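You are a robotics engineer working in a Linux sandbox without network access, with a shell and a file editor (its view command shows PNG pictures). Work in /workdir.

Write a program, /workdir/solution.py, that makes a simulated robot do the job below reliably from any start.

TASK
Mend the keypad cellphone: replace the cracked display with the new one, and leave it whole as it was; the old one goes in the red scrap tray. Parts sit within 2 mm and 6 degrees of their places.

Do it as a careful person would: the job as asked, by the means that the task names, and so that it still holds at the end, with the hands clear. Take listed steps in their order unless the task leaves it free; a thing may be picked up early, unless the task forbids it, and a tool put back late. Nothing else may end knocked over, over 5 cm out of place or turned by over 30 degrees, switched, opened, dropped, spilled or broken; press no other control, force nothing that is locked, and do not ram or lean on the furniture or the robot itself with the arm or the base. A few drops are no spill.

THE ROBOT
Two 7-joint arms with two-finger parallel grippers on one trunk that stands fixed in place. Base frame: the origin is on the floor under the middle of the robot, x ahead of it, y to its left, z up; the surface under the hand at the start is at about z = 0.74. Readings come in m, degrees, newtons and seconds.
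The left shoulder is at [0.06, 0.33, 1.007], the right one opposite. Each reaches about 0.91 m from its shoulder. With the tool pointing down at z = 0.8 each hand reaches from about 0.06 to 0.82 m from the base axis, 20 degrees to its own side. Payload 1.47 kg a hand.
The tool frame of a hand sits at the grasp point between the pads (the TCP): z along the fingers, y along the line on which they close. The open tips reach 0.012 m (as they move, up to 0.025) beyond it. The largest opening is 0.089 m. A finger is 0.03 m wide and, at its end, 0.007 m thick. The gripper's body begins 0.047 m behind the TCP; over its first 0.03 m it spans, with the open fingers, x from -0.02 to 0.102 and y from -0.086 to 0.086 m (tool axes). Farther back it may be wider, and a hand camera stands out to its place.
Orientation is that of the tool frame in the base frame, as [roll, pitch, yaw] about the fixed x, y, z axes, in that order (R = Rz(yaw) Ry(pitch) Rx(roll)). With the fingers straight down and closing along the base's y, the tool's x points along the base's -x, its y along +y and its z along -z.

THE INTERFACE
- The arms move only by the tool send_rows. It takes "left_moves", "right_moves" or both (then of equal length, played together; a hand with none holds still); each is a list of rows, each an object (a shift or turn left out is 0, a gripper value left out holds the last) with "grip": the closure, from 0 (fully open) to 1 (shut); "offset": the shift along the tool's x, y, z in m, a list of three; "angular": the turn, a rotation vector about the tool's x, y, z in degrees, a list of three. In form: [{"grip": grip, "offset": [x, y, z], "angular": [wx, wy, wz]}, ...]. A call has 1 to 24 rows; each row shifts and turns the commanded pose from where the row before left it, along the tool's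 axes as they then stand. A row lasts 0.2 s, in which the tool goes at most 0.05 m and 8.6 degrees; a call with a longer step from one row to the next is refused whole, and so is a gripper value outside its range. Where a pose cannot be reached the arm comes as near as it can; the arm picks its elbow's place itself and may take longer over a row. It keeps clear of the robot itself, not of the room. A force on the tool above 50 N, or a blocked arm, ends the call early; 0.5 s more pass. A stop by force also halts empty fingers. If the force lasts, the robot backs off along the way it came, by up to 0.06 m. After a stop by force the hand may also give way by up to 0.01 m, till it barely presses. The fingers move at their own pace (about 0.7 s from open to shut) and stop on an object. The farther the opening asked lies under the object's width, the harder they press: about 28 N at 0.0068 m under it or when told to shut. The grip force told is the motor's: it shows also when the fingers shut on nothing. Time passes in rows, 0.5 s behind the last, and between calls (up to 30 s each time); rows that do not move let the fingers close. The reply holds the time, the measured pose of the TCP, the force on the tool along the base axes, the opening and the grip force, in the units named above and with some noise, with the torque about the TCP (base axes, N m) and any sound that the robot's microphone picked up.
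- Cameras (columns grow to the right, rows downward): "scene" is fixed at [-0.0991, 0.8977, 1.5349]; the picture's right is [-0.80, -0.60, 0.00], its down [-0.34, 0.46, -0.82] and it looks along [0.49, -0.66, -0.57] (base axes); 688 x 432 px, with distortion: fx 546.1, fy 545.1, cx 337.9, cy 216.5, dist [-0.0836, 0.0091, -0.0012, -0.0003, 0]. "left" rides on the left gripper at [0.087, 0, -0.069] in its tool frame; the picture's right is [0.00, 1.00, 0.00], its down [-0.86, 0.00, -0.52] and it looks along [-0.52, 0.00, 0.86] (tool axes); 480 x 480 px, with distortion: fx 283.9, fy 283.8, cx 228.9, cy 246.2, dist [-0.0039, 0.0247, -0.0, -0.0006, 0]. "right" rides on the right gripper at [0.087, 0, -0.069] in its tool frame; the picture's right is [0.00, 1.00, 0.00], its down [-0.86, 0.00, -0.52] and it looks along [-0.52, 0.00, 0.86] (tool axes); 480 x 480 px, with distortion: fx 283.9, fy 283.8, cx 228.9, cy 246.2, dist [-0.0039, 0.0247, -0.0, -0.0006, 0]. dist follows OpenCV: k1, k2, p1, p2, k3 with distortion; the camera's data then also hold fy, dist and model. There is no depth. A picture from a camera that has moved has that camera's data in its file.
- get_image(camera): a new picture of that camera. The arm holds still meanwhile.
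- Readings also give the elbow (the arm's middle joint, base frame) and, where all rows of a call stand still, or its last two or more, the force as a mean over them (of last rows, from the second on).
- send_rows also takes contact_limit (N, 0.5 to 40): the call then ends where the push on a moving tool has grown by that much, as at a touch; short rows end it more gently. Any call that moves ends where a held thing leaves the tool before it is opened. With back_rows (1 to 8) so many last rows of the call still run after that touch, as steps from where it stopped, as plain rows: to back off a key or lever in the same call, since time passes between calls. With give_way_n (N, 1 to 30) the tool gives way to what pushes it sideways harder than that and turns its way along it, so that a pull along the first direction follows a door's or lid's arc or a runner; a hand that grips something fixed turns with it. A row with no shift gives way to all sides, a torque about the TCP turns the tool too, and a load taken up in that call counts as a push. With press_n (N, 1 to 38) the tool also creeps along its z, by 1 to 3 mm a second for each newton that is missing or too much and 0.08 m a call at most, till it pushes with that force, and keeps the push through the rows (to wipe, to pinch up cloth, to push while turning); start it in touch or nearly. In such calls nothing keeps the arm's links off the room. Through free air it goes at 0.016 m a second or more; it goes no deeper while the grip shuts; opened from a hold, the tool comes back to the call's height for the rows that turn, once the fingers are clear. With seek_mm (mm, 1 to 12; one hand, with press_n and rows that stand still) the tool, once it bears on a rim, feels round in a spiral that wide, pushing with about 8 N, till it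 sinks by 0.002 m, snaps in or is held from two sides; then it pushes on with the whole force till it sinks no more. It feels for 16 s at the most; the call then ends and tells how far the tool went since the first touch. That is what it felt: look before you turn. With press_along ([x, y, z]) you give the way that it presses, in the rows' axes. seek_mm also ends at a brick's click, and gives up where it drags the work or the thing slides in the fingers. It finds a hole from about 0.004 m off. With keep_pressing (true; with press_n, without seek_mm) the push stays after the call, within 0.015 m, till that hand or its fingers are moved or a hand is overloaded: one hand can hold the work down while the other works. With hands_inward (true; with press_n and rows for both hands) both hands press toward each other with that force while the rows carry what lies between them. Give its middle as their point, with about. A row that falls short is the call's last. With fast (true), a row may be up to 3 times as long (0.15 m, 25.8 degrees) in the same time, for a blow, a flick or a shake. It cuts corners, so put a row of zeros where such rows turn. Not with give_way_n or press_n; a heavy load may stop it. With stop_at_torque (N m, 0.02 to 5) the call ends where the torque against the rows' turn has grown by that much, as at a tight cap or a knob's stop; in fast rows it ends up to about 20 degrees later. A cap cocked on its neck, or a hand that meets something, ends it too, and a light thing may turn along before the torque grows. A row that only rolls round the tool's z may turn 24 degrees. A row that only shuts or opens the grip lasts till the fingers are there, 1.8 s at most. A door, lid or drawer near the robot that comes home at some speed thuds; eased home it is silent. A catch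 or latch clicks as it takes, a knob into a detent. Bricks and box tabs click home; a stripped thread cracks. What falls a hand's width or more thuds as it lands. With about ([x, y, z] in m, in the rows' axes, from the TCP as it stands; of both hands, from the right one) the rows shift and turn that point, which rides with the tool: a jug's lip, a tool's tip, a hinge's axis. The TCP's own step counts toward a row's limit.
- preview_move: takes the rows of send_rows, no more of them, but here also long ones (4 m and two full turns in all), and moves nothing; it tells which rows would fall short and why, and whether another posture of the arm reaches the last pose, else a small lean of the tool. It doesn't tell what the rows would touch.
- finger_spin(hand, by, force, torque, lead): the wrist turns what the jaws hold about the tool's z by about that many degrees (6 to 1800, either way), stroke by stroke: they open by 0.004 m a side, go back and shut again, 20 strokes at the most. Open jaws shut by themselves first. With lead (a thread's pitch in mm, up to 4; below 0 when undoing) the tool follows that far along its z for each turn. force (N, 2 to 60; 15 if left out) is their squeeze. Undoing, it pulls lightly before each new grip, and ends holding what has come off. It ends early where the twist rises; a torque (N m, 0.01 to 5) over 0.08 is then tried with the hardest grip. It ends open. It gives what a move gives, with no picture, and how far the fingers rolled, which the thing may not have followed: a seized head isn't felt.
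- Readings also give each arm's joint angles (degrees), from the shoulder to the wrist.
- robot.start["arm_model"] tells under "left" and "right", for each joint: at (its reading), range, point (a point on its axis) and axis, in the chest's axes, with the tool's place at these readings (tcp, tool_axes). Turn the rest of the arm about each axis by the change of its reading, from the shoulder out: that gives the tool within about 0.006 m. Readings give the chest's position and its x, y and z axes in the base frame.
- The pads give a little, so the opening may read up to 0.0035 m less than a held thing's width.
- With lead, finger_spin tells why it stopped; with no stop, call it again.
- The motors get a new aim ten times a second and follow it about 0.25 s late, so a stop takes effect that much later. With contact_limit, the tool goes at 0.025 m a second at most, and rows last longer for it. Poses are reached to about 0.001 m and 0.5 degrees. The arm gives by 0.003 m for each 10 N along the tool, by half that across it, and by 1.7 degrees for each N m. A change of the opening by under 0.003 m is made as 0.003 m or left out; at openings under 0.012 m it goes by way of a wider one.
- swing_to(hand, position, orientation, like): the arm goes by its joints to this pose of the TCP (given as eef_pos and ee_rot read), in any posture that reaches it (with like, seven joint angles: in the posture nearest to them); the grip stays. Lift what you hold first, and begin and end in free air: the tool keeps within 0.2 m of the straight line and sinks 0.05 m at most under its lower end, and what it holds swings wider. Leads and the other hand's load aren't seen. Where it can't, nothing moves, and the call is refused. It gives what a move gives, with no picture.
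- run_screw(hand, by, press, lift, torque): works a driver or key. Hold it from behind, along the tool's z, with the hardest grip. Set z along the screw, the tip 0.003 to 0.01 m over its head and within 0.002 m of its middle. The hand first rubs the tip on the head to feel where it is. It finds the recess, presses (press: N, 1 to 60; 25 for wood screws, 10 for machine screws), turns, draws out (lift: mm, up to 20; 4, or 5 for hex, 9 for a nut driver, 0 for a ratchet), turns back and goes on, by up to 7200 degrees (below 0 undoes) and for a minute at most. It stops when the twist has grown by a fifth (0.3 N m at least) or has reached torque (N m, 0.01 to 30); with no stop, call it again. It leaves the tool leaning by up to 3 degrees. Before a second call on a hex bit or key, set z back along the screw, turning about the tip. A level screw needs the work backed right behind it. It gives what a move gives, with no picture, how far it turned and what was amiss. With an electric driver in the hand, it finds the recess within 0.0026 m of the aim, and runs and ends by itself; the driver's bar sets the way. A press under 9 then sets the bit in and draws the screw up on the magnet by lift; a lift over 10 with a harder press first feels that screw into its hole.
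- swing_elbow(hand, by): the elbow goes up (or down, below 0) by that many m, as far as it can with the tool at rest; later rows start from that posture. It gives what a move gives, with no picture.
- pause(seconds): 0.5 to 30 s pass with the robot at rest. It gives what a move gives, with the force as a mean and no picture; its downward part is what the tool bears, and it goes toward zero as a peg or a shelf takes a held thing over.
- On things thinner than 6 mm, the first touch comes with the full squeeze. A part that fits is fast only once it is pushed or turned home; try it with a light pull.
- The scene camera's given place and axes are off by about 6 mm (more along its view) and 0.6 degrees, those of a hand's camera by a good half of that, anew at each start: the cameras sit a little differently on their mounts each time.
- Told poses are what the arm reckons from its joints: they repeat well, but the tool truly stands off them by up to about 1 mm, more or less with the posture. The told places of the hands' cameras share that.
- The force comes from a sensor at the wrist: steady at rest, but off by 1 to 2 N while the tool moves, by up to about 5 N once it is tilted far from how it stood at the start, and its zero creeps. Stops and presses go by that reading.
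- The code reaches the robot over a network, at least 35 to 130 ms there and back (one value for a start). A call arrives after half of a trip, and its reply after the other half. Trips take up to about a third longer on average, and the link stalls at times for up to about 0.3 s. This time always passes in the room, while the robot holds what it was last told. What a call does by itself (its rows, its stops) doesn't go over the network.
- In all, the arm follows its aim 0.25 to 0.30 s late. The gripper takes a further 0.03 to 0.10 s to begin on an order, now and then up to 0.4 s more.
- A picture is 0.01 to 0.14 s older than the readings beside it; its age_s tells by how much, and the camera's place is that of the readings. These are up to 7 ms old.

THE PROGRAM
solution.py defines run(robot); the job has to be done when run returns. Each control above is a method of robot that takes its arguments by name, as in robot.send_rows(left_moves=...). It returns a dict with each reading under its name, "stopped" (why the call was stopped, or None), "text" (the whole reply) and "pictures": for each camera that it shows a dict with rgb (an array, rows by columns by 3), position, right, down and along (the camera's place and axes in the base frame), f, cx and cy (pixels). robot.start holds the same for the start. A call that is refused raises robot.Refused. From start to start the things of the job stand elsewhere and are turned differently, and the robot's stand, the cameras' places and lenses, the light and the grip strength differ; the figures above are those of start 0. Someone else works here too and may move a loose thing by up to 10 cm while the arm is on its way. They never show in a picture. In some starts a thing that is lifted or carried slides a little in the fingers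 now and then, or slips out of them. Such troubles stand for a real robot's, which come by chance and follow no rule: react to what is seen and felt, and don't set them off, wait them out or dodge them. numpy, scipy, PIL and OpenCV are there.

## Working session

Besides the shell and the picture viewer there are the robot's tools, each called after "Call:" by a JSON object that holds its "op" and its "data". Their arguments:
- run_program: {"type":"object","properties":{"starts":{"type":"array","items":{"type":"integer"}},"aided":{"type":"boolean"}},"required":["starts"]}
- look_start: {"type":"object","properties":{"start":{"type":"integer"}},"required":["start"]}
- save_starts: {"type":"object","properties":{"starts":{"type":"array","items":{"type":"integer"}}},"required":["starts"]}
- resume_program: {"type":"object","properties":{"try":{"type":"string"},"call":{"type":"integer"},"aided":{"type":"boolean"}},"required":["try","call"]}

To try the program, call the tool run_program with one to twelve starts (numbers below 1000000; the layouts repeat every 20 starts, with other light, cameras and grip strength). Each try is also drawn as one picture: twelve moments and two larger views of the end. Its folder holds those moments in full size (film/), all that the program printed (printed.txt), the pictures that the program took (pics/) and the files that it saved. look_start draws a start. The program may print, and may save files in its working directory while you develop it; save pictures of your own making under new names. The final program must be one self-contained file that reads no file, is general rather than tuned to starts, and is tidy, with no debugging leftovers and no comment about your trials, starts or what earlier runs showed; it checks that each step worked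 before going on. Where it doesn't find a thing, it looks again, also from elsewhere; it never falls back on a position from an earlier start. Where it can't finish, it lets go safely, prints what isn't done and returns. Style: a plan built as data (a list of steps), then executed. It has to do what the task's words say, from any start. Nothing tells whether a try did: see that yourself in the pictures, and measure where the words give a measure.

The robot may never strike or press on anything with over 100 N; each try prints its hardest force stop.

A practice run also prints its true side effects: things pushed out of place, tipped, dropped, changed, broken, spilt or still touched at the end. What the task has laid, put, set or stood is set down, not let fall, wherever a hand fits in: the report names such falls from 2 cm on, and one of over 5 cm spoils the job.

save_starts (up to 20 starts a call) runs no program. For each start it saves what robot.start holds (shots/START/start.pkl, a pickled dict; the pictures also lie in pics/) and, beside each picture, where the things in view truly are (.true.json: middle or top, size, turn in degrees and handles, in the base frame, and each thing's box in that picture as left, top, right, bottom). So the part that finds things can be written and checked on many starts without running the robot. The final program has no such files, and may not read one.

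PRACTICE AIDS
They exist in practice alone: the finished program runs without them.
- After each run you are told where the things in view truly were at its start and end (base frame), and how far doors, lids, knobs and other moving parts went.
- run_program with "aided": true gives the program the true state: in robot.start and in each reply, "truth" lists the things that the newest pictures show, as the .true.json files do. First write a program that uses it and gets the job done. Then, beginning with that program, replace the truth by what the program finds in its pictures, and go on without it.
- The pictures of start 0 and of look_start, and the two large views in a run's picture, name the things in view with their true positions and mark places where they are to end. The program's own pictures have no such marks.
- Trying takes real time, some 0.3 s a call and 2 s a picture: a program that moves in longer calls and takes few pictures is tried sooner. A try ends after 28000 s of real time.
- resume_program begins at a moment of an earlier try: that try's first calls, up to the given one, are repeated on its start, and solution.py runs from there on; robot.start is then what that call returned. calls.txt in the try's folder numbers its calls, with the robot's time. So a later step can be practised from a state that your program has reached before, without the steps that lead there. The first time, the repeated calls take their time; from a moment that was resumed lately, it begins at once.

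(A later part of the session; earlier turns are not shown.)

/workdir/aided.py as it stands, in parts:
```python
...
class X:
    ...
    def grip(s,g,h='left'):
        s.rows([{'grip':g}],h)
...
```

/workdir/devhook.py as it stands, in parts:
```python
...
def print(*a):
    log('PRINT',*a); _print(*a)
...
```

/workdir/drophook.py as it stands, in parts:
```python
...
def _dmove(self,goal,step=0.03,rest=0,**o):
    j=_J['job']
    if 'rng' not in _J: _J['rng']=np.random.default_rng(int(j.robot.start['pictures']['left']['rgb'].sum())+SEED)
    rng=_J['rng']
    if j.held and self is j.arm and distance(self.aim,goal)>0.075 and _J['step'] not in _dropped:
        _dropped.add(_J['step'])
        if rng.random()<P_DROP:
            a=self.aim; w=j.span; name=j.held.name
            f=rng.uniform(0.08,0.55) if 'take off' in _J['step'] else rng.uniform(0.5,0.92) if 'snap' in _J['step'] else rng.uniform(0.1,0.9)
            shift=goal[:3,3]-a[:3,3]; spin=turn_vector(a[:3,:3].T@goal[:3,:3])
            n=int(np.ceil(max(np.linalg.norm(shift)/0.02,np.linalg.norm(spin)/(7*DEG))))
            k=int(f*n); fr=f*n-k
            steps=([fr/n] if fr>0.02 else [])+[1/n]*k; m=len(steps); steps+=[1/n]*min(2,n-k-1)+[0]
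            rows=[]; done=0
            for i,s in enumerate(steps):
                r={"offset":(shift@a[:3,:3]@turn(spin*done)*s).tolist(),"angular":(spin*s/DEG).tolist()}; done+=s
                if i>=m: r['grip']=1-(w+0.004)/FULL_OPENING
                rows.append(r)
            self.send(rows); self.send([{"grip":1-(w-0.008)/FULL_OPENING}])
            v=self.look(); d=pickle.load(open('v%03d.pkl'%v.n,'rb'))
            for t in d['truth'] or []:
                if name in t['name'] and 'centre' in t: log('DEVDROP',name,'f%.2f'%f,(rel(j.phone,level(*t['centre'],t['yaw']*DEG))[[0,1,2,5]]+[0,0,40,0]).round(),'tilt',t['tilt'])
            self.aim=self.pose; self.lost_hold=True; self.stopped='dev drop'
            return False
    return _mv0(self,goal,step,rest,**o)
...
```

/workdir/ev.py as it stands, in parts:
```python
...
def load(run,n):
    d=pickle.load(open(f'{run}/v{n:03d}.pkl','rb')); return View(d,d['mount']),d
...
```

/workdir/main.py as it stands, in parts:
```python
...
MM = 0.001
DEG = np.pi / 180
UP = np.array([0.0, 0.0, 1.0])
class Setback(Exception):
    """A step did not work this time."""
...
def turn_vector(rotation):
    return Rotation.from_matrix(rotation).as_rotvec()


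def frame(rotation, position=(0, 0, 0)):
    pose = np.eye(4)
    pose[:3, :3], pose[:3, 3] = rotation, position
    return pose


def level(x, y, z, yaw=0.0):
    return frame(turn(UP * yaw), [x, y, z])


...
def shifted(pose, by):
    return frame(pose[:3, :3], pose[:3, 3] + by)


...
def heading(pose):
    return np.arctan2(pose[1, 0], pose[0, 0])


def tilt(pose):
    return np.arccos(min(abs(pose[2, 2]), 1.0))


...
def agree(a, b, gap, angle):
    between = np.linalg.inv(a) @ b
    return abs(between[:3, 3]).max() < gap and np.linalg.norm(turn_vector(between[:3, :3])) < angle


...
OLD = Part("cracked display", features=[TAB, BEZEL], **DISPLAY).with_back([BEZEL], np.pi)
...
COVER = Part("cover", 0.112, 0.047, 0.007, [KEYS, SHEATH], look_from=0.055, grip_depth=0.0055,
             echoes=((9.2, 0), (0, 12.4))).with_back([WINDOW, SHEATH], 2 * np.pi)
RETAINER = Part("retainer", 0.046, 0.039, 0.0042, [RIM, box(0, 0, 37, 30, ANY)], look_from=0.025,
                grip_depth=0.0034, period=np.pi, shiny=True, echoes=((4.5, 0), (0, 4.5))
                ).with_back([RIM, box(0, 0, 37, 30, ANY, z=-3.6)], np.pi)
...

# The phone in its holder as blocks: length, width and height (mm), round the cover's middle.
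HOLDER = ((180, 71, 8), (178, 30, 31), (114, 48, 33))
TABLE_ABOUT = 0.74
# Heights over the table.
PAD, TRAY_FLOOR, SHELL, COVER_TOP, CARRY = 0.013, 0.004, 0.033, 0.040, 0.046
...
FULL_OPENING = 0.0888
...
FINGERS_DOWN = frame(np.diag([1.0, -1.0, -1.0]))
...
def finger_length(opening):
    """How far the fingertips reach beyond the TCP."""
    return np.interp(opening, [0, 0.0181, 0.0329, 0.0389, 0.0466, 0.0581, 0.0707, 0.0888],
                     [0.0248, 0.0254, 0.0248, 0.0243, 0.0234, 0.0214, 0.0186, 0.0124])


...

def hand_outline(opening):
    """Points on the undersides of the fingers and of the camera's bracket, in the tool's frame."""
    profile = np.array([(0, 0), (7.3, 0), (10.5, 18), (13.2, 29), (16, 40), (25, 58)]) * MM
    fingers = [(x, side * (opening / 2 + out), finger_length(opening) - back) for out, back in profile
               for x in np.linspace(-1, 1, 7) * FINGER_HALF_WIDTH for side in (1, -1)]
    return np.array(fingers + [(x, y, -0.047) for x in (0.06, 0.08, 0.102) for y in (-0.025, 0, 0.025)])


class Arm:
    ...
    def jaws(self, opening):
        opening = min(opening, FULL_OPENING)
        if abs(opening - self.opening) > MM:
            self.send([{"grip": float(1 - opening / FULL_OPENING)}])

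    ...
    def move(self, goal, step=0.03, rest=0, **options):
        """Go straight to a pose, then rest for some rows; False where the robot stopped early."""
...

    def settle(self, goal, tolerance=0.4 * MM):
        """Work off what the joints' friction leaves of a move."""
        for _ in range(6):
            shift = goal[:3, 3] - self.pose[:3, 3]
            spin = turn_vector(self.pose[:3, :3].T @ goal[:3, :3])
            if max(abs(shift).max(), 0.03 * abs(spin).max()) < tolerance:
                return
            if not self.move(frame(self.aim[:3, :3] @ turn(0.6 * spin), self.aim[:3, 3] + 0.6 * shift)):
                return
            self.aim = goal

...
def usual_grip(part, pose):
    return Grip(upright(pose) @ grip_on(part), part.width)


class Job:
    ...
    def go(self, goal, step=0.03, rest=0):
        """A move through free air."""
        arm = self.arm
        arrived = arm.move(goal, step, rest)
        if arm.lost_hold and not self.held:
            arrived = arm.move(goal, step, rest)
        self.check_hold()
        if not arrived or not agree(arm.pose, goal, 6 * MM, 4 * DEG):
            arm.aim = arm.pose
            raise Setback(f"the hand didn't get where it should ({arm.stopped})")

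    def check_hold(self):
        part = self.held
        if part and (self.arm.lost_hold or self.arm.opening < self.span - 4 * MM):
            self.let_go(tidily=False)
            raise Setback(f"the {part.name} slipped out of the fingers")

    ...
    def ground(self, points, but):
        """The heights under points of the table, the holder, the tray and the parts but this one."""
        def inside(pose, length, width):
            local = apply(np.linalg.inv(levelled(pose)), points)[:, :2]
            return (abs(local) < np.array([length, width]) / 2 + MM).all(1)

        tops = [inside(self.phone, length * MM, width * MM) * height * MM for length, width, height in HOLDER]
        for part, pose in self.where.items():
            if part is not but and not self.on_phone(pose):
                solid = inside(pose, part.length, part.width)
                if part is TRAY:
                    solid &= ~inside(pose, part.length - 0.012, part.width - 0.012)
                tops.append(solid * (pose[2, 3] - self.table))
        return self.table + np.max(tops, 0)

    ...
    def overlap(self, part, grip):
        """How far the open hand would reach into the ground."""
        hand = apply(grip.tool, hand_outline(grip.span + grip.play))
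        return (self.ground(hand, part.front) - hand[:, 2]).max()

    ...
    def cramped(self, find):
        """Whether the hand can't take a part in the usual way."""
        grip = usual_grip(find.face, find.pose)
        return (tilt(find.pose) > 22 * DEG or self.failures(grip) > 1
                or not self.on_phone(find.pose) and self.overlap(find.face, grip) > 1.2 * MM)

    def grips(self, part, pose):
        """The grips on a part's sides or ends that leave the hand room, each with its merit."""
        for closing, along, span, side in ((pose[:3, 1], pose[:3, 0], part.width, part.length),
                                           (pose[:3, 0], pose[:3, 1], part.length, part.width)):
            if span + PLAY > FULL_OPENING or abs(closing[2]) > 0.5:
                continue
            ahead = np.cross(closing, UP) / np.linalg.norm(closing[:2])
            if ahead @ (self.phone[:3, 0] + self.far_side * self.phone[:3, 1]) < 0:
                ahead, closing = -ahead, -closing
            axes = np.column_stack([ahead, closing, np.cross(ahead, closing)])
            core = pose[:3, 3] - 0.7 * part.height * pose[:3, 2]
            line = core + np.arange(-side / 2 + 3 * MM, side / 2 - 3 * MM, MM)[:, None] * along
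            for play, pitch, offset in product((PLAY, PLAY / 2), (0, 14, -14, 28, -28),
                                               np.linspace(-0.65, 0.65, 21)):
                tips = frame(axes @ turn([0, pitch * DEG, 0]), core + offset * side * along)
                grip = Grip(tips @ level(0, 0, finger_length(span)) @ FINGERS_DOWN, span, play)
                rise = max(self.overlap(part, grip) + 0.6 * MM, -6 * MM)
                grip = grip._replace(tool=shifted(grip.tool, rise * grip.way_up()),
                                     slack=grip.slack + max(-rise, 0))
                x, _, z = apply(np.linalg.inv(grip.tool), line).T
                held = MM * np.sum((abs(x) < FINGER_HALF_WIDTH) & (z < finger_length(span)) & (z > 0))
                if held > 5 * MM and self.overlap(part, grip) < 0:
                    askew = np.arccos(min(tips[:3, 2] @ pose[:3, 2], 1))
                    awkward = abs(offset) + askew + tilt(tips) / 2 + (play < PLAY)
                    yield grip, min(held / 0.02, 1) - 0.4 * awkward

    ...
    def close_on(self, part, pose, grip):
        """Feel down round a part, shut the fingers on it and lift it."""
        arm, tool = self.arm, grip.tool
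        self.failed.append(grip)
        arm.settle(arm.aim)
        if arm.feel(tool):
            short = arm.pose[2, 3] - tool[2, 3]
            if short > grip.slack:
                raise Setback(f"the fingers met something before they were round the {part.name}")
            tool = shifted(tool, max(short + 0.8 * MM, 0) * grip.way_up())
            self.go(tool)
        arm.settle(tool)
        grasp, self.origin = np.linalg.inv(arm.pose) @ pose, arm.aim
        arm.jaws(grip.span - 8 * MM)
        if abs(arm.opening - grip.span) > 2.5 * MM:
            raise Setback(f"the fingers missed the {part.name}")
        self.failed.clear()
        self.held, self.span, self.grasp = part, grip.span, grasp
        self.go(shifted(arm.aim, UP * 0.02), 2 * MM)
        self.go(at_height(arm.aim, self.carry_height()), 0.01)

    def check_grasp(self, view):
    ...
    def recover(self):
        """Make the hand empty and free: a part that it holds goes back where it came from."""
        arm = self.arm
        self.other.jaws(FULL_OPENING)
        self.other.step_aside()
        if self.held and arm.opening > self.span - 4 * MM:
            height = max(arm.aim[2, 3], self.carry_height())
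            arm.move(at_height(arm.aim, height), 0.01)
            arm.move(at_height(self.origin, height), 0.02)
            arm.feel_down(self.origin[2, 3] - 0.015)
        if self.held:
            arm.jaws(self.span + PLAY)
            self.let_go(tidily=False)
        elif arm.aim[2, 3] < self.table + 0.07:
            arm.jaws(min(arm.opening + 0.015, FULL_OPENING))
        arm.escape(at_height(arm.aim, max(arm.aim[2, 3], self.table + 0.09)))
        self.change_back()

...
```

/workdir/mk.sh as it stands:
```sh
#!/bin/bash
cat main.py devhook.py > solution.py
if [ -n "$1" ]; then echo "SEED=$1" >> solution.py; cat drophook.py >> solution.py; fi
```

View /workdir/my/m.png

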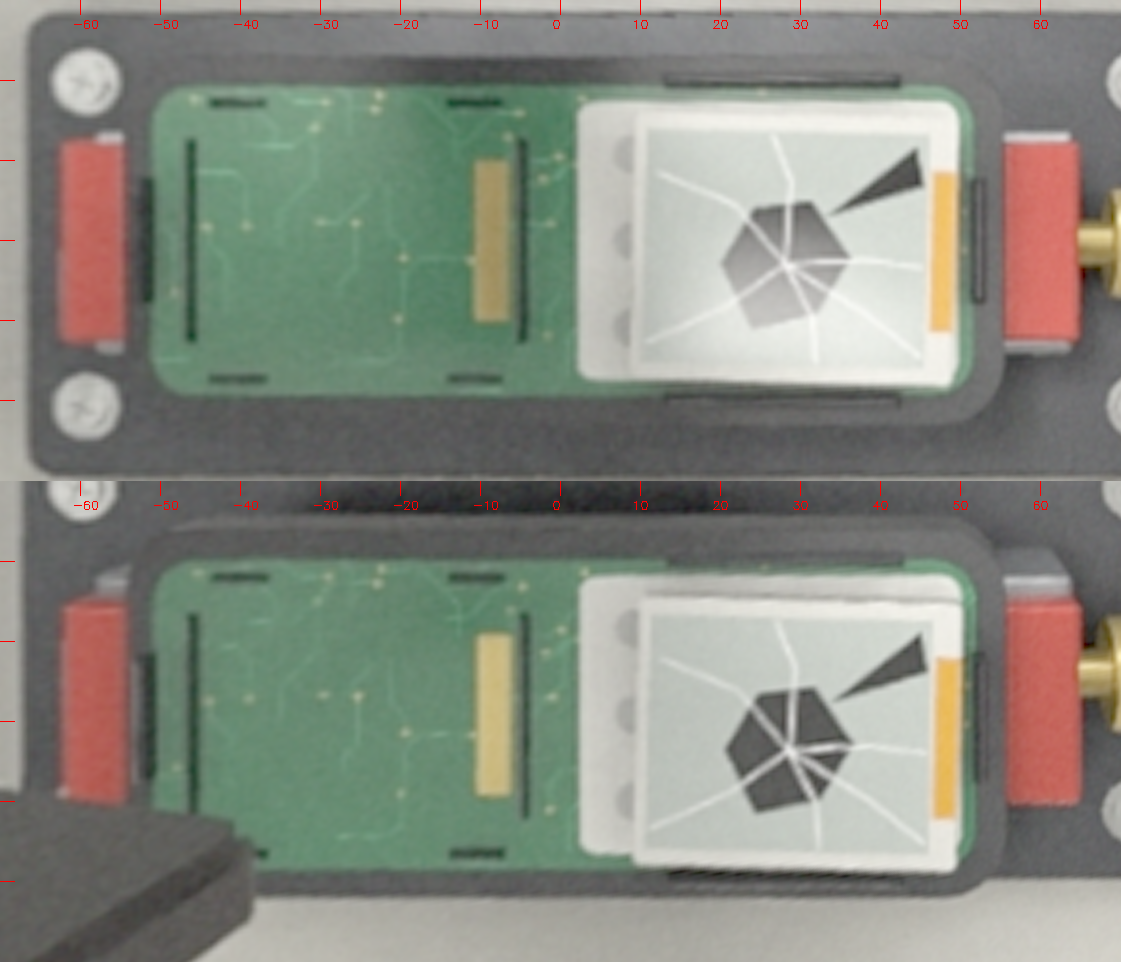

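```bash
cd /workdir && cat > edit7.py <<'EOF'
s = open('main.py').read()
def rep(a, b, n=1):
    global s
    assert s.count(a) == n, (s.count(a), a)
    s = s.replace(a, b)
rep('''# The phone in its holder as blocks: length, width and height (mm), round the cover's middle.
HOLDER = ((180, 71, 8), (178, 30, 31), (114, 48, 33))
''', '''# The holder, the phone's shell and its catches as blocks: x, y, length, width and height (mm).
BLOCKS = ((0, 0, 180, 71, 8), (0, 0, 178, 30, 31), (0, 0, 114, 48, 33),
          (28, 24, 30, 10, 35.5), (28, -24, 30, 10, 35.5), (56, 0, 10, 16, 35.5))
''')
rep('''        tops = [inside(self.phone, length * MM, width * MM) * height * MM for length, width, height in HOLDER]
''', '''        tops = [inside(self.phone @ level(x, y, 0), length, width) * height
                for x, y, length, width, height in np.array(BLOCKS) * MM]
''')
rep('''        self.failed.clear()
        self.held, self.span, self.grasp = part, grip.span, grasp
        self.go(shifted(arm.aim, UP * 0.02), 2 * MM)
''', '''        self.held, self.span, self.grasp = part, grip.span, grasp
        self.go(shifted(arm.aim, UP * 0.02), 2 * MM)
        self.failed.clear()
''')
open('main.py', 'w').write(s)
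EOF
python3 edit7.py && python3 - <<'EOF'
from main import *
import time
np.set_printoptions(precision=1,suppress=True)
j=Job.__new__(Job); j.table=0.7395; j.phone=level(0.558,-0.033,0.7795,-90*DEG); j.far_side=1; j.where={}; j.failed=[]
for x,y,a in ((30,1,1),(32,2,0),(20,0,0),(10,0,0),(25,1,3),(0,0,0),(40,0,0)):
    pose=j.phone@level(x*MM,y*MM,SHELL+OLD.height-COVER_TOP,a*DEG)
    t=time.time(); G=sorted(j.grips(OLD,pose),key=lambda g:-g[1])
    print(x,y,a,len(G),'%.1fs'%(time.time()-t),'usual overlap %.1f'%(1000*j.overlap(OLD,usual_grip(OLD,pose))))
    for g,m in G[:2]:
        D=np.linalg.inv(pose)@g.tool@level(0,0,finger_length(g.span))@FINGERS_DOWN
        print('    ',round(m,2),g.span,g.play,D[:3,3]*1000,turn_vector(D[:3,:3])/DEG)
EOF
```

```text
30 1 1 2 0.2s usual overlap 1.3
     0.18 0.04 0.009 [ 0.  -2.1 -0.4] [-11.   11.   89.5]
     0.15 0.04 0.009 [ 0.   0.  -0.4] [-11.   11.   89.5]
32 2 0 2 0.2s usual overlap 1.3
     0.18 0.04 0.009 [ 0.  -2.1 -0.4] [-11.   11.   89.5]
     0.15 0.04 0.009 [ 0.  -0.  -0.4] [-11.   11.   89.5]
20 0 0 10 0.2s usual overlap 1.3
     0.6 0.04 0.0045 [ 0.   0.  -3.5] [ 0.  0. 90.]
     0.57 0.04 0.0045 [ 0.  -2.1 -3.5] [ 0.  0. 90.]
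10 0 0 44 0.2s usual overlap -1.1
     1.0 0.04 0.009 [ 0.   0.  -4.2] [ 0.  0. 90.]
     0.97 0.04 0.009 [ 0.  -2.1 -4.2] [ 0.  0. 90.]
25 1 3 4 0.2s usual overlap 1.3
     0.18 0.04 0.009 [ 0.  -2.1 -0.4] [-11.   11.   89.5]
     0.15 0.04 0.009 [ 0.   0.  -0.4] [-11.   11.   89.5]
0 0 0 57 0.2s usual overlap -1.2
     1.0 0.04 0.009 [ 0.   0.  -4.2] [ 0.  0. 90.]
     0.97 0.04 0.009 [ 0.  -2.1 -4.2] [ 0.  0. 90.]
40 0 0 45 0.2s usual overlap 1.3
     1.0 0.04 0.009 [ 0.   0.  -4.2] [ 0.  0. 90.]
     0.97 0.04 0.009 [ 0.  -2.1 -4.2] [ 0.  0. 90.]
```

```bash
cd /workdir && cat > edit8.py <<'EOF'
s = open('main.py').read()
def rep(a, b, n=1):
    global s
    assert s.count(a) == n, (s.count(a), a)
    s = s.replace(a, b)
rep('''def hand_outline(opening):
    """Points on the undersides of the fingers and of the camera's bracket, in the tool's frame."""
    profile = np.array([(0, 0), (7.3, 0), (10.5, 18), (13.2, 29), (16, 40), (25, 58)]) * MM
    fingers = [(x, side * (opening / 2 + out), finger_length(opening) - back) for out, back in profile
''', '''def hand_outline(span, play):
    """Points on the undersides of the fingers and of the camera's bracket, in the tool's frame."""
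    profile = np.array([(0, 0), (7.3, 0), (10.5, 18), (13.2, 29), (16, 40), (25, 58)]) * MM
    fingers = [(x, side * ((span + play) / 2 + out), finger_length(span) - back) for out, back in profile
''')
rep('hand_outline(grip.span + grip.play))', 'hand_outline(grip.span, grip.play))')
rep('self.overlap(part, grip) + 0.6 * MM, -6 * MM)', 'self.overlap(part, grip) + 0.2 * MM, -6 * MM)')
rep('self.overlap(find.face, grip) > 1.2 * MM)', 'self.overlap(find.face, grip) > 2 * MM)')
open('main.py', 'w').write(s)
EOF
python3 edit8.py && python3 - <<'EOF'
from main import *
import time
np.set_printoptions(precision=1,suppress=True)
j=Job.__new__(Job); j.table=0.7395; j.phone=level(0.558,-0.033,0.7795,-90*DEG); j.far_side=1; j.where={}; j.failed=[]
for x,y,a in ((30,1,1),(32,2,0),(20,0,0),(10,0,0),(25,1,3),(0,0,0)):
    pose=j.phone@level(x*MM,y*MM,SHELL+OLD.height-COVER_TOP,a*DEG)
    t=time.time(); G=sorted(j.grips(OLD,pose),key=lambda g:-g[1])
    print(x,y,a,len(G),'%.1fs'%(time.time()-t),'usual overlap %.1f'%(1000*j.overlap(OLD,usual_grip(OLD,pose))))
    for g,m in G[:2]:
        D=np.linalg.inv(pose)@g.tool@level(0,0,finger_length(g.span))@FINGERS_DOWN
        print('    ',round(m,2),g.span,g.play,D[:3,3]*1000,turn_vector(D[:3,:3])/DEG)
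for P in (OLD,RETAINER,COVER):
  for y in (-100,-62,-55):
    pose=j.phone@level(-0.03,y*MM,P.height-COVER_TOP)
    G=sorted(j.grips(P,pose),key=lambda g:-g[1]); print(P.name,y,len(G),'usual overlap %.1f'%(1000*j.overlap(P,usual_grip(P,pose))), [round(m,2) for g,m in G[:1]])
EOF
```

```text
30 1 1 0 0.2s usual overlap 2.1
32 2 0 0 0.2s usual overlap 2.1
20 0 0 7 0.2s usual overlap 2.1
     0.6 0.04 0.0045 [ 0.   0.  -3.4] [ 0.  0. 90.]
     0.57 0.04 0.0045 [ 0.  -2.1 -3.4] [ 0.  0. 90.]
10 0 0 16 0.2s usual overlap -0.3
     1.0 0.04 0.009 [ 0.   0.  -3.4] [ 0.  0. 90.]
     0.97 0.04 0.009 [ 0.  -2.1 -3.4] [ 0.  0. 90.]
25 1 3 1 0.2s usual overlap 2.1
     0.14 0.04 0.009 [ 0.  21.4 -3.4] [ 0.  0. 90.]
0 0 0 24 0.2s usual overlap -0.4
     1.0 0.04 0.009 [ 0.   0.  -3.4] [ 0.  0. 90.]
     0.97 0.04 0.009 [ 0.  -2.1 -3.4] [ 0.  0. 90.]
cracked display -100 84 usual overlap -0.4 [np.float64(1.0)]
cracked display -62 30 usual overlap 7.6 [np.float64(1.0)]
cracked display -55 24 usual overlap 15.1 [np.float64(1.0)]
retainer -100 82 usual overlap -0.8 [np.float64(1.0)]
retainer -62 30 usual overlap 7.2 [np.float64(1.0)]
retainer -55 24 usual overlap 32.2 [np.float64(1.0)]
cover -100 90 usual overlap -1.5 [np.float64(1.0)]
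cover -62 0 usual overlap 13.5 []
cover -55 0 usual overlap 31.5 []
```

```bash
cd /workdir && sed -i 's/np.linspace(-0.65, 0.65, 21)/np.linspace(-0.75, 0.75, 25)/; s/if held > 5 \* MM and/if held > 3.5 * MM and/' main.py && python3 - <<'EOF'
from main import *
import time
np.set_printoptions(precision=1,suppress=True)
j=Job.__new__(Job); j.table=0.7395; j.phone=level(0.558,-0.033,0.7795,-90*DEG); j.far_side=1; j.where={}; j.failed=[]
for x,y,a in ((30,1,1),(32,2,0),(30,0,0),(28,-1,-1),(25,1,3)):
    pose=j.phone@level(x*MM,y*MM,SHELL+OLD.height-COVER_TOP,a*DEG)
    t=time.time(); G=sorted(j.grips(OLD,pose),key=lambda g:-g[1])
    print(x,y,a,len(G),'%.1fs'%(time.time()-t),'usual overlap %.1f'%(1000*j.overlap(OLD,usual_grip(OLD,pose))))
    for g,m in G[:2]:
        D=np.linalg.inv(pose)@g.tool@level(0,0,finger_length(g.span))@FINGERS_DOWN
        print('    ',round(m,2),g.span,g.play,D[:3,3]*1000,turn_vector(D[:3,:3])/DEG)
EOF
# drop hook variant: only the cracked display, over the keypad
python3 - <<'EOF'
s=open('/workdir/drophook.py').read()
s=s.replace("if rng.random()<P_DROP:","if 'scrap' in _J['step']:").replace("else rng.uniform(0.1,0.9)","else rng.uniform(0.40,0.48)")
open('/workdir/drophook_keypad.py','w').write(s)
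EOF
cat main.py devhook.py > solution.py; echo SEED=3 >> solution.py; cat drophook_keypad.py >> solution.py; python3 -c "import ast;ast.parse(open('/workdir/solution.py').read())"; rm -f log.txt
```

```text
30 1 1 10 0.2s usual overlap 2.1
     0.03 0.04 0.009 [-0.  -2.1  0.3] [-11.   11.   89.5]
     0.02 0.04 0.009 [ 0.  22.7 -3.4] [ 0.  0. 90.]
32 2 0 14 0.2s usual overlap 2.1
     0.03 0.04 0.009 [ 0.  -2.1  0.3] [-11.   11.   89.5]
     0.02 0.04 0.009 [ 0.  22.7 -3.4] [ 0.  0. 90.]
30 0 0 8 0.2s usual overlap 2.1
     -0.1 0.04 0.009 [  0.  -24.8  -3.4] [ 0.  0. 90.]
     -0.1 0.04 0.009 [ 0.  24.8 -3.4] [ 0.  0. 90.]
28 -1 -1 10 0.2s usual overlap 2.1
     0.03 0.04 0.009 [0.  2.1 0.3] [ 11.  -11.   89.5]
     0.02 0.04 0.009 [  0.  -22.7  -3.4] [ 0.  0. 90.]
25 1 3 10 0.2s usual overlap 2.1
     0.03 0.04 0.009 [ 0.  -2.1  0.3] [-11.   11.   89.5]
     0.02 0.04 0.009 [ 0.  22.7 -3.4] [ 0.  0. 90.]
```

Call:
{"op": "run_program", "data": {"starts": [1,15,16,18], "aided": true}}

```text
start 1: the program ran to its end; ended at 495 s after 383 calls; force stops 0; side effects: none; picture: runs/036_start1/film.png
truly, at the start (base frame, m): new display middle [0.489, 0.165, 0.755], turned -90.0 degrees; steel display retainer middle [0.558, -0.007, 0.775], turned -90.0 degrees; blue keypad cover middle [0.558, -0.033, 0.777], turned -90.0 degrees; cracked display middle [0.558, -0.007, 0.775], turned -90.0 degrees; red scrap tray top [0.563, -0.201, 0.744], turned -90.0 degrees; teal spray cap middle [0.428, 0.282, 0.758], turned 90.0 degrees; red scrap tray middle [0.563, -0.201, 0.752], turned -90.0 degrees; small parts board middle [0.561, 0.165, 0.746], turned -90.0 degrees; screen spray bottle middle [0.573, 0.28, 0.797], turned -90.0 degrees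; black spray nozzle middle [0.493, 0.285, 0.748], turned 90.0 degrees; keypad cellphone leaflet middle [0.82, -0.012, 0.873], turned -100.0 degrees
truly, at the end (base frame, m): new display middle [0.558, -0.006, 0.775], turned -90.0 degrees; steel display retainer middle [0.558, -0.007, 0.775], turned -90.0 degrees; blue keypad cover middle [0.558, -0.033, 0.777], turned -90.0 degrees; cracked display middle [0.563, -0.201, 0.746], turned -90.0 degrees; red scrap tray top [0.563, -0.201, 0.744], turned -90.0 degrees; small parts board middle [0.561, 0.165, 0.746], turned -90.0 degrees; red scrap tray middle [0.563, -0.201, 0.752], turned -90.0 degrees; keypad cellphone leaflet middle [0.82, -0.012, 0.873], turned -100.0 degrees; screen spray bottle middle [0.573, 0.28, 0.797], turned -90.0 degrees; black spray nozzle middle [0.493, 0.285, 0.748], turned 90.0 degrees; teal spray cap middle [0.428, 0.282, 0.758], turned 90.0 degrees
put the cracked display in the scrap tray: the cracked display slipped out of the fingers
put the cracked display in the scrap tray: the fingers met something before they were round the cracked display
put the cracked display in the scrap tray: the fingers met something before they were round the cracked display
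The phone is mended.

start 15: the program ran to its end; ended at 509 s after 377 calls; force stops 0; side effects: none; picture: runs/036_start15/film.png
truly, at the start (base frame, m): new display middle [0.349, 0.167, 0.755], turned -80.0 degrees; steel display retainer middle [0.408, 0.043, 0.775], turned -90.0 degrees; blue keypad cover middle [0.408, 0.017, 0.777], turned -90.0 degrees; cracked display middle [0.408, 0.043, 0.775], turned -90.0 degrees; red scrap tray top [0.413, -0.151, 0.744], turned -90.0 degrees; screen spray bottle middle [0.423, 0.33, 0.797], turned -90.0 degrees; red scrap tray middle [0.413, -0.151, 0.752], turned -90.0 degrees; small parts board middle [0.42, 0.179, 0.746], turned -80.0 degrees; black spray nozzle middle [0.343, 0.335, 0.748], turned 90.0 degrees; teal spray cap middle [0.278, 0.332, 0.758], turned 90.0 degrees; keypad cellphone leaflet middle [0.667, 0.02, 0.873], turned -86.0 degrees
truly, at the end (base frame, m): new display middle [0.408, 0.043, 0.775], turned -90.0 degrees; steel display retainer middle [0.408, 0.043, 0.775], turned -90.0 degrees; blue keypad cover middle [0.408, 0.017, 0.777], turned -90.0 degrees; cracked display middle [0.414, -0.151, 0.746], turned -89.0 degrees; red scrap tray top [0.413, -0.151, 0.744], turned -90.0 degrees; small parts board middle [0.42, 0.179, 0.746], turned -80.0 degrees; keypad cellphone leaflet middle [0.667, 0.02, 0.873], turned -86.0 degrees; red scrap tray middle [0.413, -0.151, 0.752], turned -90.0 degrees; screen spray bottle middle [0.423, 0.33, 0.797], turned -90.0 degrees; black spray nozzle middle [0.343, 0.335, 0.748], turned 90.0 degrees; teal spray cap middle [0.278, 0.332, 0.758], turned 90.0 degrees
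put the cracked display in the scrap tray: the cracked display slipped out of the fingers
put the cracked display in the scrap tray: the fingers met something before they were round the cracked display
put the cracked display in the scrap tray: the fingers missed the cracked display
snap on the cover: the cover has been moved
The phone is mended.

start 16: the program ran to its end; ended at 645 s after 444 calls; force stops 0; side effects: none; picture: runs/036_start16/film.png
truly, at the start (base frame, m): new display middle [0.334, 0.266, 0.755], turned -103.0 degrees; steel display retainer middle [0.458, 0.093, 0.775], turned -90.0 degrees; blue keypad cover middle [0.458, 0.067, 0.777], turned -90.0 degrees; cracked display middle [0.458, 0.093, 0.775], turned -90.0 degrees; red scrap tray top [0.463, -0.101, 0.744], turned -90.0 degrees; screen spray bottle middle [0.473, 0.38, 0.797], turned -90.0 degrees; small parts board middle [0.404, 0.249, 0.746], turned -103.0 degrees; black spray nozzle middle [0.393, 0.385, 0.748], turned 90.0 degrees; teal spray cap middle [0.328, 0.382, 0.758], turned 90.0 degrees; keypad cellphone leaflet middle [0.717, 0.135, 0.873], turned -94.0 degrees; red scrap tray middle [0.463, -0.101, 0.752], turned -90.0 degrees
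truly, at the end (base frame, m): new display middle [0.458, 0.093, 0.775], turned -90.0 degrees; steel display retainer middle [0.458, 0.093, 0.775], turned -90.0 degrees; blue keypad cover middle [0.458, 0.067, 0.777], turned -90.0 degrees; cracked display middle [0.463, -0.101, 0.746], turned -89.0 degrees; small parts board middle [0.404, 0.249, 0.746], turned -103.0 degrees; red scrap tray middle [0.463, -0.101, 0.752], turned -90.0 degrees; keypad cellphone leaflet middle [0.717, 0.135, 0.873], turned -94.0 degrees; screen spray bottle middle [0.473, 0.38, 0.797], turned -90.0 degrees; black spray nozzle middle [0.393, 0.385, 0.748], turned 90.0 degrees; teal spray cap middle [0.328, 0.382, 0.758], turned 90.0 degrees
put the cracked display in the scrap tray: the cracked display slipped out of the fingers
put the cracked display in the scrap tray: the hand didn't get where it should (None)
put the cracked display in the scrap tray: the fingers missed the cracked display
put the cracked display in the scrap tray: the fingers met something before they were round the cracked display
snap on the cover: the cover has been moved
The phone is mended.

start 18: the program ran to its end; ended at 559 s after 408 calls; force stops 0; side effects: none; picture: runs/036_start18/film.png
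truly, at the start (base frame, m): new display middle [0.354, 0.112, 0.755], turned -88.0 degrees; steel display retainer middle [0.458, -0.007, 0.775], turned -90.0 degrees; blue keypad cover middle [0.458, -0.033, 0.777], turned -90.0 degrees; cracked display middle [0.458, -0.007, 0.775], turned -90.0 degrees; red scrap tray top [0.463, -0.201, 0.744], turned -90.0 degrees; small parts board middle [0.426, 0.114, 0.746], turned -88.0 degrees; screen spray bottle middle [0.473, 0.28, 0.797], turned -90.0 degrees; red scrap tray middle [0.463, -0.201, 0.752], turned -90.0 degrees; teal spray cap middle [0.328, 0.282, 0.758], turned 90.0 degrees; black spray nozzle middle [0.393, 0.285, 0.748], turned 90.0 degrees; keypad cellphone leaflet middle [0.714, 0.004, 0.873], turned -89.0 degrees
truly, at the end (base frame, m): new display middle [0.458, -0.007, 0.775], turned -90.0 degrees; steel display retainer middle [0.458, -0.007, 0.775], turned -90.0 degrees; blue keypad cover middle [0.458, -0.033, 0.777], turned -90.0 degrees; cracked display middle [0.463, -0.201, 0.746], turned -89.0 degrees; red scrap tray top [0.463, -0.201, 0.744], turned -90.0 degrees; small parts board middle [0.426, 0.114, 0.746], turned -88.0 degrees; keypad cellphone leaflet middle [0.714, 0.004, 0.873], turned -89.0 degrees; red scrap tray middle [0.463, -0.201, 0.752], turned -90.0 degrees; screen spray bottle middle [0.473, 0.28, 0.797], turned -90.0 degrees; black spray nozzle middle [0.393, 0.285, 0.748], turned 90.0 degrees; teal spray cap middle [0.328, 0.282, 0.758], turned 90.0 degrees
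put the cracked display in the scrap tray: the cracked display slipped out of the fingers
put the cracked display in the scrap tray: the fingers met something before they were round the cracked display
put the cracked display in the scrap tray: the fingers missed the cracked display
The phone is mended.
```

```bash
cd /workdir && for s in 15 16; do echo == $s; grep -B6 -A8 "cover has been moved" runs/036_start$s/log.txt | cut -c1-160; grep -E "see v.* cover" runs/036_start$s/log.txt | cut -c1-110; done; grep -B8 -A5 "didn't get where" runs/036_start16/log.txt | cut -c1-170
```

```text
== 15
    [316] t436.5 ['heard: snap'] w 0.0388 F [ 1.7 -1.6  9.1]
   press 17 True -0/-1/4@99.0 0/-0/7@98.8 2/-2/9@97.6 2/-2/2@97.6 w 0.0388
   see v322 retainer x1 [407.63  42.47 776.59] y-90.14 t0.0 1 q0.95 [0.95 0.95 0.95] seat [ 0.51  0.33 -0.12 -0.33]
STEP snap on the cover call 322 t 442.2 cpu 57
   see v327 cover x1 [291.65 -33.41 746.34] y0.10 t0.0 1 q1.00 [1. 1. 1.] 
   pick cover  [291.65 -33.41 746.34] y0.10 t0.0
PRINT snap on the cover: the cover has been moved
STEP snap on the cover call 334 t 458.9 cpu 58
   see v338 cover x1 None 0  [] 
   see v338 cover x1 [254.37 -85.34 746.37] y3.07 t0.0 1 q0.85 [0.85 0.85 0.85] 
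   see v340 cover x1 [254.11 -84.98 746.35] y3.24 t0.0 1 q1.00 [1. 1. 1.] 
   pick cover  [254.11 -84.98 746.35] y3.24 t0.0
   feel False z 764.0 to 764.1 [ 0.2 -0.1  0.1]
   gripped 0.0469 [254.4 -85.7 764.1] y3.20 t0.2 [ 0.   0.1 -0.1]
   picked d [-0.17 -0.37  0.08  0.    0.2   0.07]
   see v- cover x1 None 0  [0.55 0.55 0.55] 
   see v- cover x1 [403.21  17.21 780.02] y-89.87 t0.0 1 q1.00 [1. 1. 1.] 
   see v30 cover x1 [407.54  16.21 779.36] y-89.83 t0.0 1 q1.00 [1. 1. 1.] seat [ 0.36  0.12 -0.   -0.02]
   see v59 cover x1 [291.7 -32.9 746.3] y0.13 t0.0 1 q1.00 [1. 1. 1.] 
   see v327 cover x1 [291.65 -33.41 746.34] y0.10 t0.0 1 q1.00 [1. 1. 1.] 
   see v338 cover x1 None 0  [] 
   see v338 cover x1 [254.37 -85.34 746.37] y3.07 t0.0 1 q0.85 [0.85 0.85 0.85] 
   see v340 cover x1 [254.11 -84.98 746.35] y3.24 t0.0 1 q1.00 [1. 1. 1.] 
   see v375 cover x1 [407.45  16.1  779.39] y-89.82 t0.0 1 q1.00 [1. 1. 1.] seat [ 0.16  0.05 -0.23  0.01]
== 16
    [377] t561.8 ['heard: snap'] w 0.0227 F [-1.  2. 30.]
   press 40 True 0/1/18@2.9 0/0/22@2.7 -1/2/26@2.4 -1/2/30@1.1 0/-0/5@2.2 w 0.0231
   see v383 retainer x1 [457.87  93.14 776.71] y-90.18 t0.0 1 q0.92 [0.92 0.92 0.75] seat [-0.06  0.07 -0.14 -0.09]
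STEP snap on the cover call 383 t 569.1 cpu 105
   see v388 cover x1 [340.41  17.89 746.54] y-0.19 t0.0 1 q1.00 [1. 1. 1.] 
   pick cover  [340.41  17.89 746.54] y-0.19 t0.0
PRINT snap on the cover: the cover has been moved
STEP snap on the cover call 395 t 586.0 cpu 106
   see v399 cover x1 None 0  [] 
   see v399 cover x1 [345.29  82.9  745.82] y14.08 t1.6 1 q0.80 [0.8 0.8 0.8] 
   see v401 cover x1 [345.22  82.83 746.59] y13.90 t0.0 1 q1.00 [1. 1. 1.] 
   pick cover  [345.22  82.83 746.59] y13.90 t0.0
   feel False z 764.7 to 764.2 [ 0.3 -0.7  0.2]
   gripped 0.0472 [345.   82.4 764.5] y13.70 t0.3 [ 0.2 -1.1  0.2]
   picked d [ 0.22  0.33 -0.51  0.1   0.3   0.27]
   see v- cover x1 [457.3   65.22 780.  ] y-90.23 t0.0 1 q0.85 [0.85 0.85 0.85] 
   see v30 cover x1 [458.11  66.55 779.68] y-90.09 t0.0 1 q1.00 [1. 1. 1.] seat [ 0.22  0.02  0.02 -0.01]
   see v61 cover x1 [340.1   17.67 746.6 ] y-0.18 t0.0 1 q1.00 [1. 1. 1.] 
   see v388 cover x1 [340.41  17.89 746.54] y-0.19 t0.0 1 q1.00 [1. 1. 1.] 
   see v399 cover x1 None 0  [] 
   see v399 cover x1 [345.29  82.9  745.82] y14.08 t1.6 1 q0.80 [0.8 0.8 0.8] 
   see v401 cover x1 [345.22  82.83 746.59] y13.90 t0.0 1 q1.00 [1. 1. 1.] 
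   see v442 cover x1 [457.67  66.76 779.55] y-90.02 t0.0 1 q1.00 [1. 1. 1.] seat [-0.15 -0.54 -0.27  0.05]
DEVDROP cracked display f0.43 [26.  2. 35. -1.] tilt 0
PRINT put the cracked display in the scrap tray: the cracked display slipped out of the fingers
STEP put the cracked display in the scrap tray call 123 t 180.3 cpu 13
   see v127 scrap tray x1 [ 462.61 -100.93  762.33] y-90.10 t0.0 1 q1.00 [1.   0.64 0.53] 
   see v130 cracked display x3 None 0  [0.59 0.59 0.59] 
   see v130 cracked display back x3 None 0  [0.83 0.83 0.83] 
   see v137 cracked display x1 [459.68  44.87 769.96] y-90.80 t11.2 1 q0.85 [0.85 0.82 0.66] seat [47.96  2.03 -6.27 -0.65]
   see v137 cracked display back x1 None 0  [1.   0.97 0.95] 
PRINT put the cracked display in the scrap tray: the hand didn't get where it should (None)
STEP put the cracked display in the scrap tray call 139 t 216.0 cpu 33
   see v142 scrap tray x1 [ 462.67 -101.06  762.09] y-90.10 t0.0 1 q1.00 [1.   0.64 0.51] 
   see v145 cracked display x3 [459.63  40.41 776.15] y-90.94 t0.0 1 q0.86 [0.86 0.86 0.86] seat [52.43  1.99 -0.08 -0.79]
   see v145 cracked display back x3 None 0  [0.79 0.79 0.78] 
   see v151 cracked display x3 [459.59  40.43 776.11] y-90.82 t0.0 1 q0.82 [0.82 0.82 0.82] seat [52.41  1.95 -0.11 -0.66]
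```

```bash
cd /workdir && sed -n '135,143p' runs/036_start16/calls.txt | cut -c1-400; grep -h -B2 "didn't get where" runs/03[1-6]*/log.txt | cut -c1-200 | head -40
```

```text
135 209.8 s send_rows
136 211.4 s send_rows
137 211.6 s get_image
138 215.1 s send_rows
139 216.0 s send_rows
140 217.3 s send_rows
141 219.2 s send_rows
142 219.3 s get_image
143 220.2 s send_rows
   gripped 0.0413 [411.5 -14.2 797.4] y1.00 t0.8 [ 3.6 -8.  -0.4]
   feel True z 766.0 to 755.1 [-0.1 -0.2  0. ]
PRINT put the cracked display in the scrap tray: the hand didn't get where it should (None)
STEP put the cracked display in the scrap tray call 303 t 525.2 cpu 151
   see v307 scrap tray x1 [ 414.83 -150.05  761.81] y-89.63 t0.0 1 q1.00 [1.   0.64 0.54] 
PRINT put the cracked display in the scrap tray: the hand didn't get where it should (None)
STEP put the cracked display in the scrap tray call 313 t 538.7 cpu 151
   see v317 scrap tray x1 [ 414.81 -150.05  761.69] y-89.61 t0.0 1 q1.00 [1.   0.65 0.5 ] 
PRINT put the cracked display in the scrap tray: the hand didn't get where it should (None)
STEP put the cracked display in the scrap tray call 323 t 551.7 cpu 151
   see v327 scrap tray x1 [ 414.74 -150.    761.5 ] y-89.61 t0.0 1 q1.00 [1.   0.66 0.5 ] 
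PRINT put the cracked display in the scrap tray: the hand didn't get where it should (None)
--
   feel True z 796.0 to 796.1 [ 0.  -0.4  0.8]
   gripped 0.0411 [559.8 -65.4 797.3] y0.00 t0.2 [ 1.4 -2.6  0. ]
PRINT put the cracked display in the scrap tray: the hand didn't get where it should (None)
   feel False z 801.2 to 781.8 [ 0.  -0.4  0.3]
STEP put the cracked display in the scrap tray call 480 t 811.1 cpu 264
PRINT put the cracked display in the scrap tray: the hand didn't get where it should (None)
--
   see v137 cracked display x1 [459.68  44.87 769.96] y-90.80 t11.2 1 q0.85 [0.85 0.82 0.66] seat [47.96  2.03 -6.27 -0.65]
   see v137 cracked display back x1 None 0  [1.   0.97 0.95] 
PRINT put the cracked display in the scrap tray: the hand didn't get where it should (None)
```

```bash
cd /workdir && grep -h -o -E "\[[0-9]+\] t[0-9.]+ \[.*\] w" runs/*/log.txt | sed -E 's/^\[[0-9]+\] t[0-9.]+ //; s/[0-9]+(\.[0-9]+)?/N/g' | sort | uniq -c | sort -rn | head -20; grep -n -i -E "short|reach" runs/033*/printed.txt runs/033*/log.txt 2>/dev/null | cut -c1-260 | head -12; python3 - <<'EOF'
import pickle,numpy as np
from main import *
np.set_printoptions(precision=3,suppress=True)
for n in (130,132,134,137,142,145):
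    try: d=pickle.load(open(f'runs/036_start16/v{n}.pkl','rb'))
    except Exception as e: continue
    print(n,d['pose'][:3,3],heading(d['pose'])/DEG,tilt(d['pose'])/DEG)
EOF
ls runs/036_start16 | head -20 | tr '\n' ' '
```

```text
    140 ['heard: pop'] w
     74 ['heard: snap'] w
     23 ['stopped in row N (left hand): the held thing left the tool; the commanded pose is now the measured one'] w
      4 ['stopped in row N (left hand): the force on the tool passed its limit at N N (the readings are from after the '] w
130 [0.462 0.056 0.834] -89.8283237762651 13.840170291709954
132 [0.402 0.062 0.834] -89.84975942311445 13.833109106524445
134 [0.452 0.002 0.834] -89.8090115180424 13.81801153545416
137 [0.462 0.    0.94 ] -89.75284805724466 0.14633962124551927
142 [ 0.463 -0.034  0.82 ] -90.16650840906436 14.106727899706428
145 [0.423 0.042 0.834] -90.15149765021036 14.11950772589592
calls.txt film film.png log.txt pics printed.txt solution.py v004.pkl v007.pkl v009.pkl v012.pkl v015.pkl v024.pkl v026.pkl v030.pkl v034.pkl v040.pkl v061.pkl v066.pkl v070.pkl 
```

```bash
cd /workdir && cat > edit9.py <<'EOF'
s = open('main.py').read()
def rep(a, b, n=1):
    global s
    assert s.count(a) == n, (s.count(a), a)
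    s = s.replace(a, b)
rep('''        if arm.lost_hold and not self.held:
            arrived = arm.move(goal, step, rest)
        self.check_hold()
        if not arrived or not agree(arm.pose, goal, 6 * MM, 4 * DEG):
            arm.aim = arm.pose
            raise Setback(f"the hand didn't get where it should ({arm.stopped})")
''', '''        lagging = arrived and not arm.near_aim()
        if lagging or arm.lost_hold and not self.held:
            arrived = arm.move(goal, step, rest=2)
        self.check_hold()
        if not arrived or not arm.near_aim():
            arm.aim = arm.pose
            raise Setback(f"the hand didn't get where it should ({arm.stopped or 'it fell short'})")
''')
rep('''    def settle(self, goal, tolerance''', '''    def near_aim(self):
        return agree(self.pose, self.aim, 6 * MM, 4 * DEG)

    def settle(self, goal, tolerance''')
rep('''            arm.jaws(min(arm.opening + 0.015, FULL_OPENING))
''', '''            arm.jaws(arm.opening + 0.015)
        if not arm.near_aim():
            arm.aim = arm.pose
''')
open('main.py', 'w').write(s)
EOF
python3 edit9.py && ./mk.sh && cp main.py main_v5.py && echo ok
```

```text
ok
```

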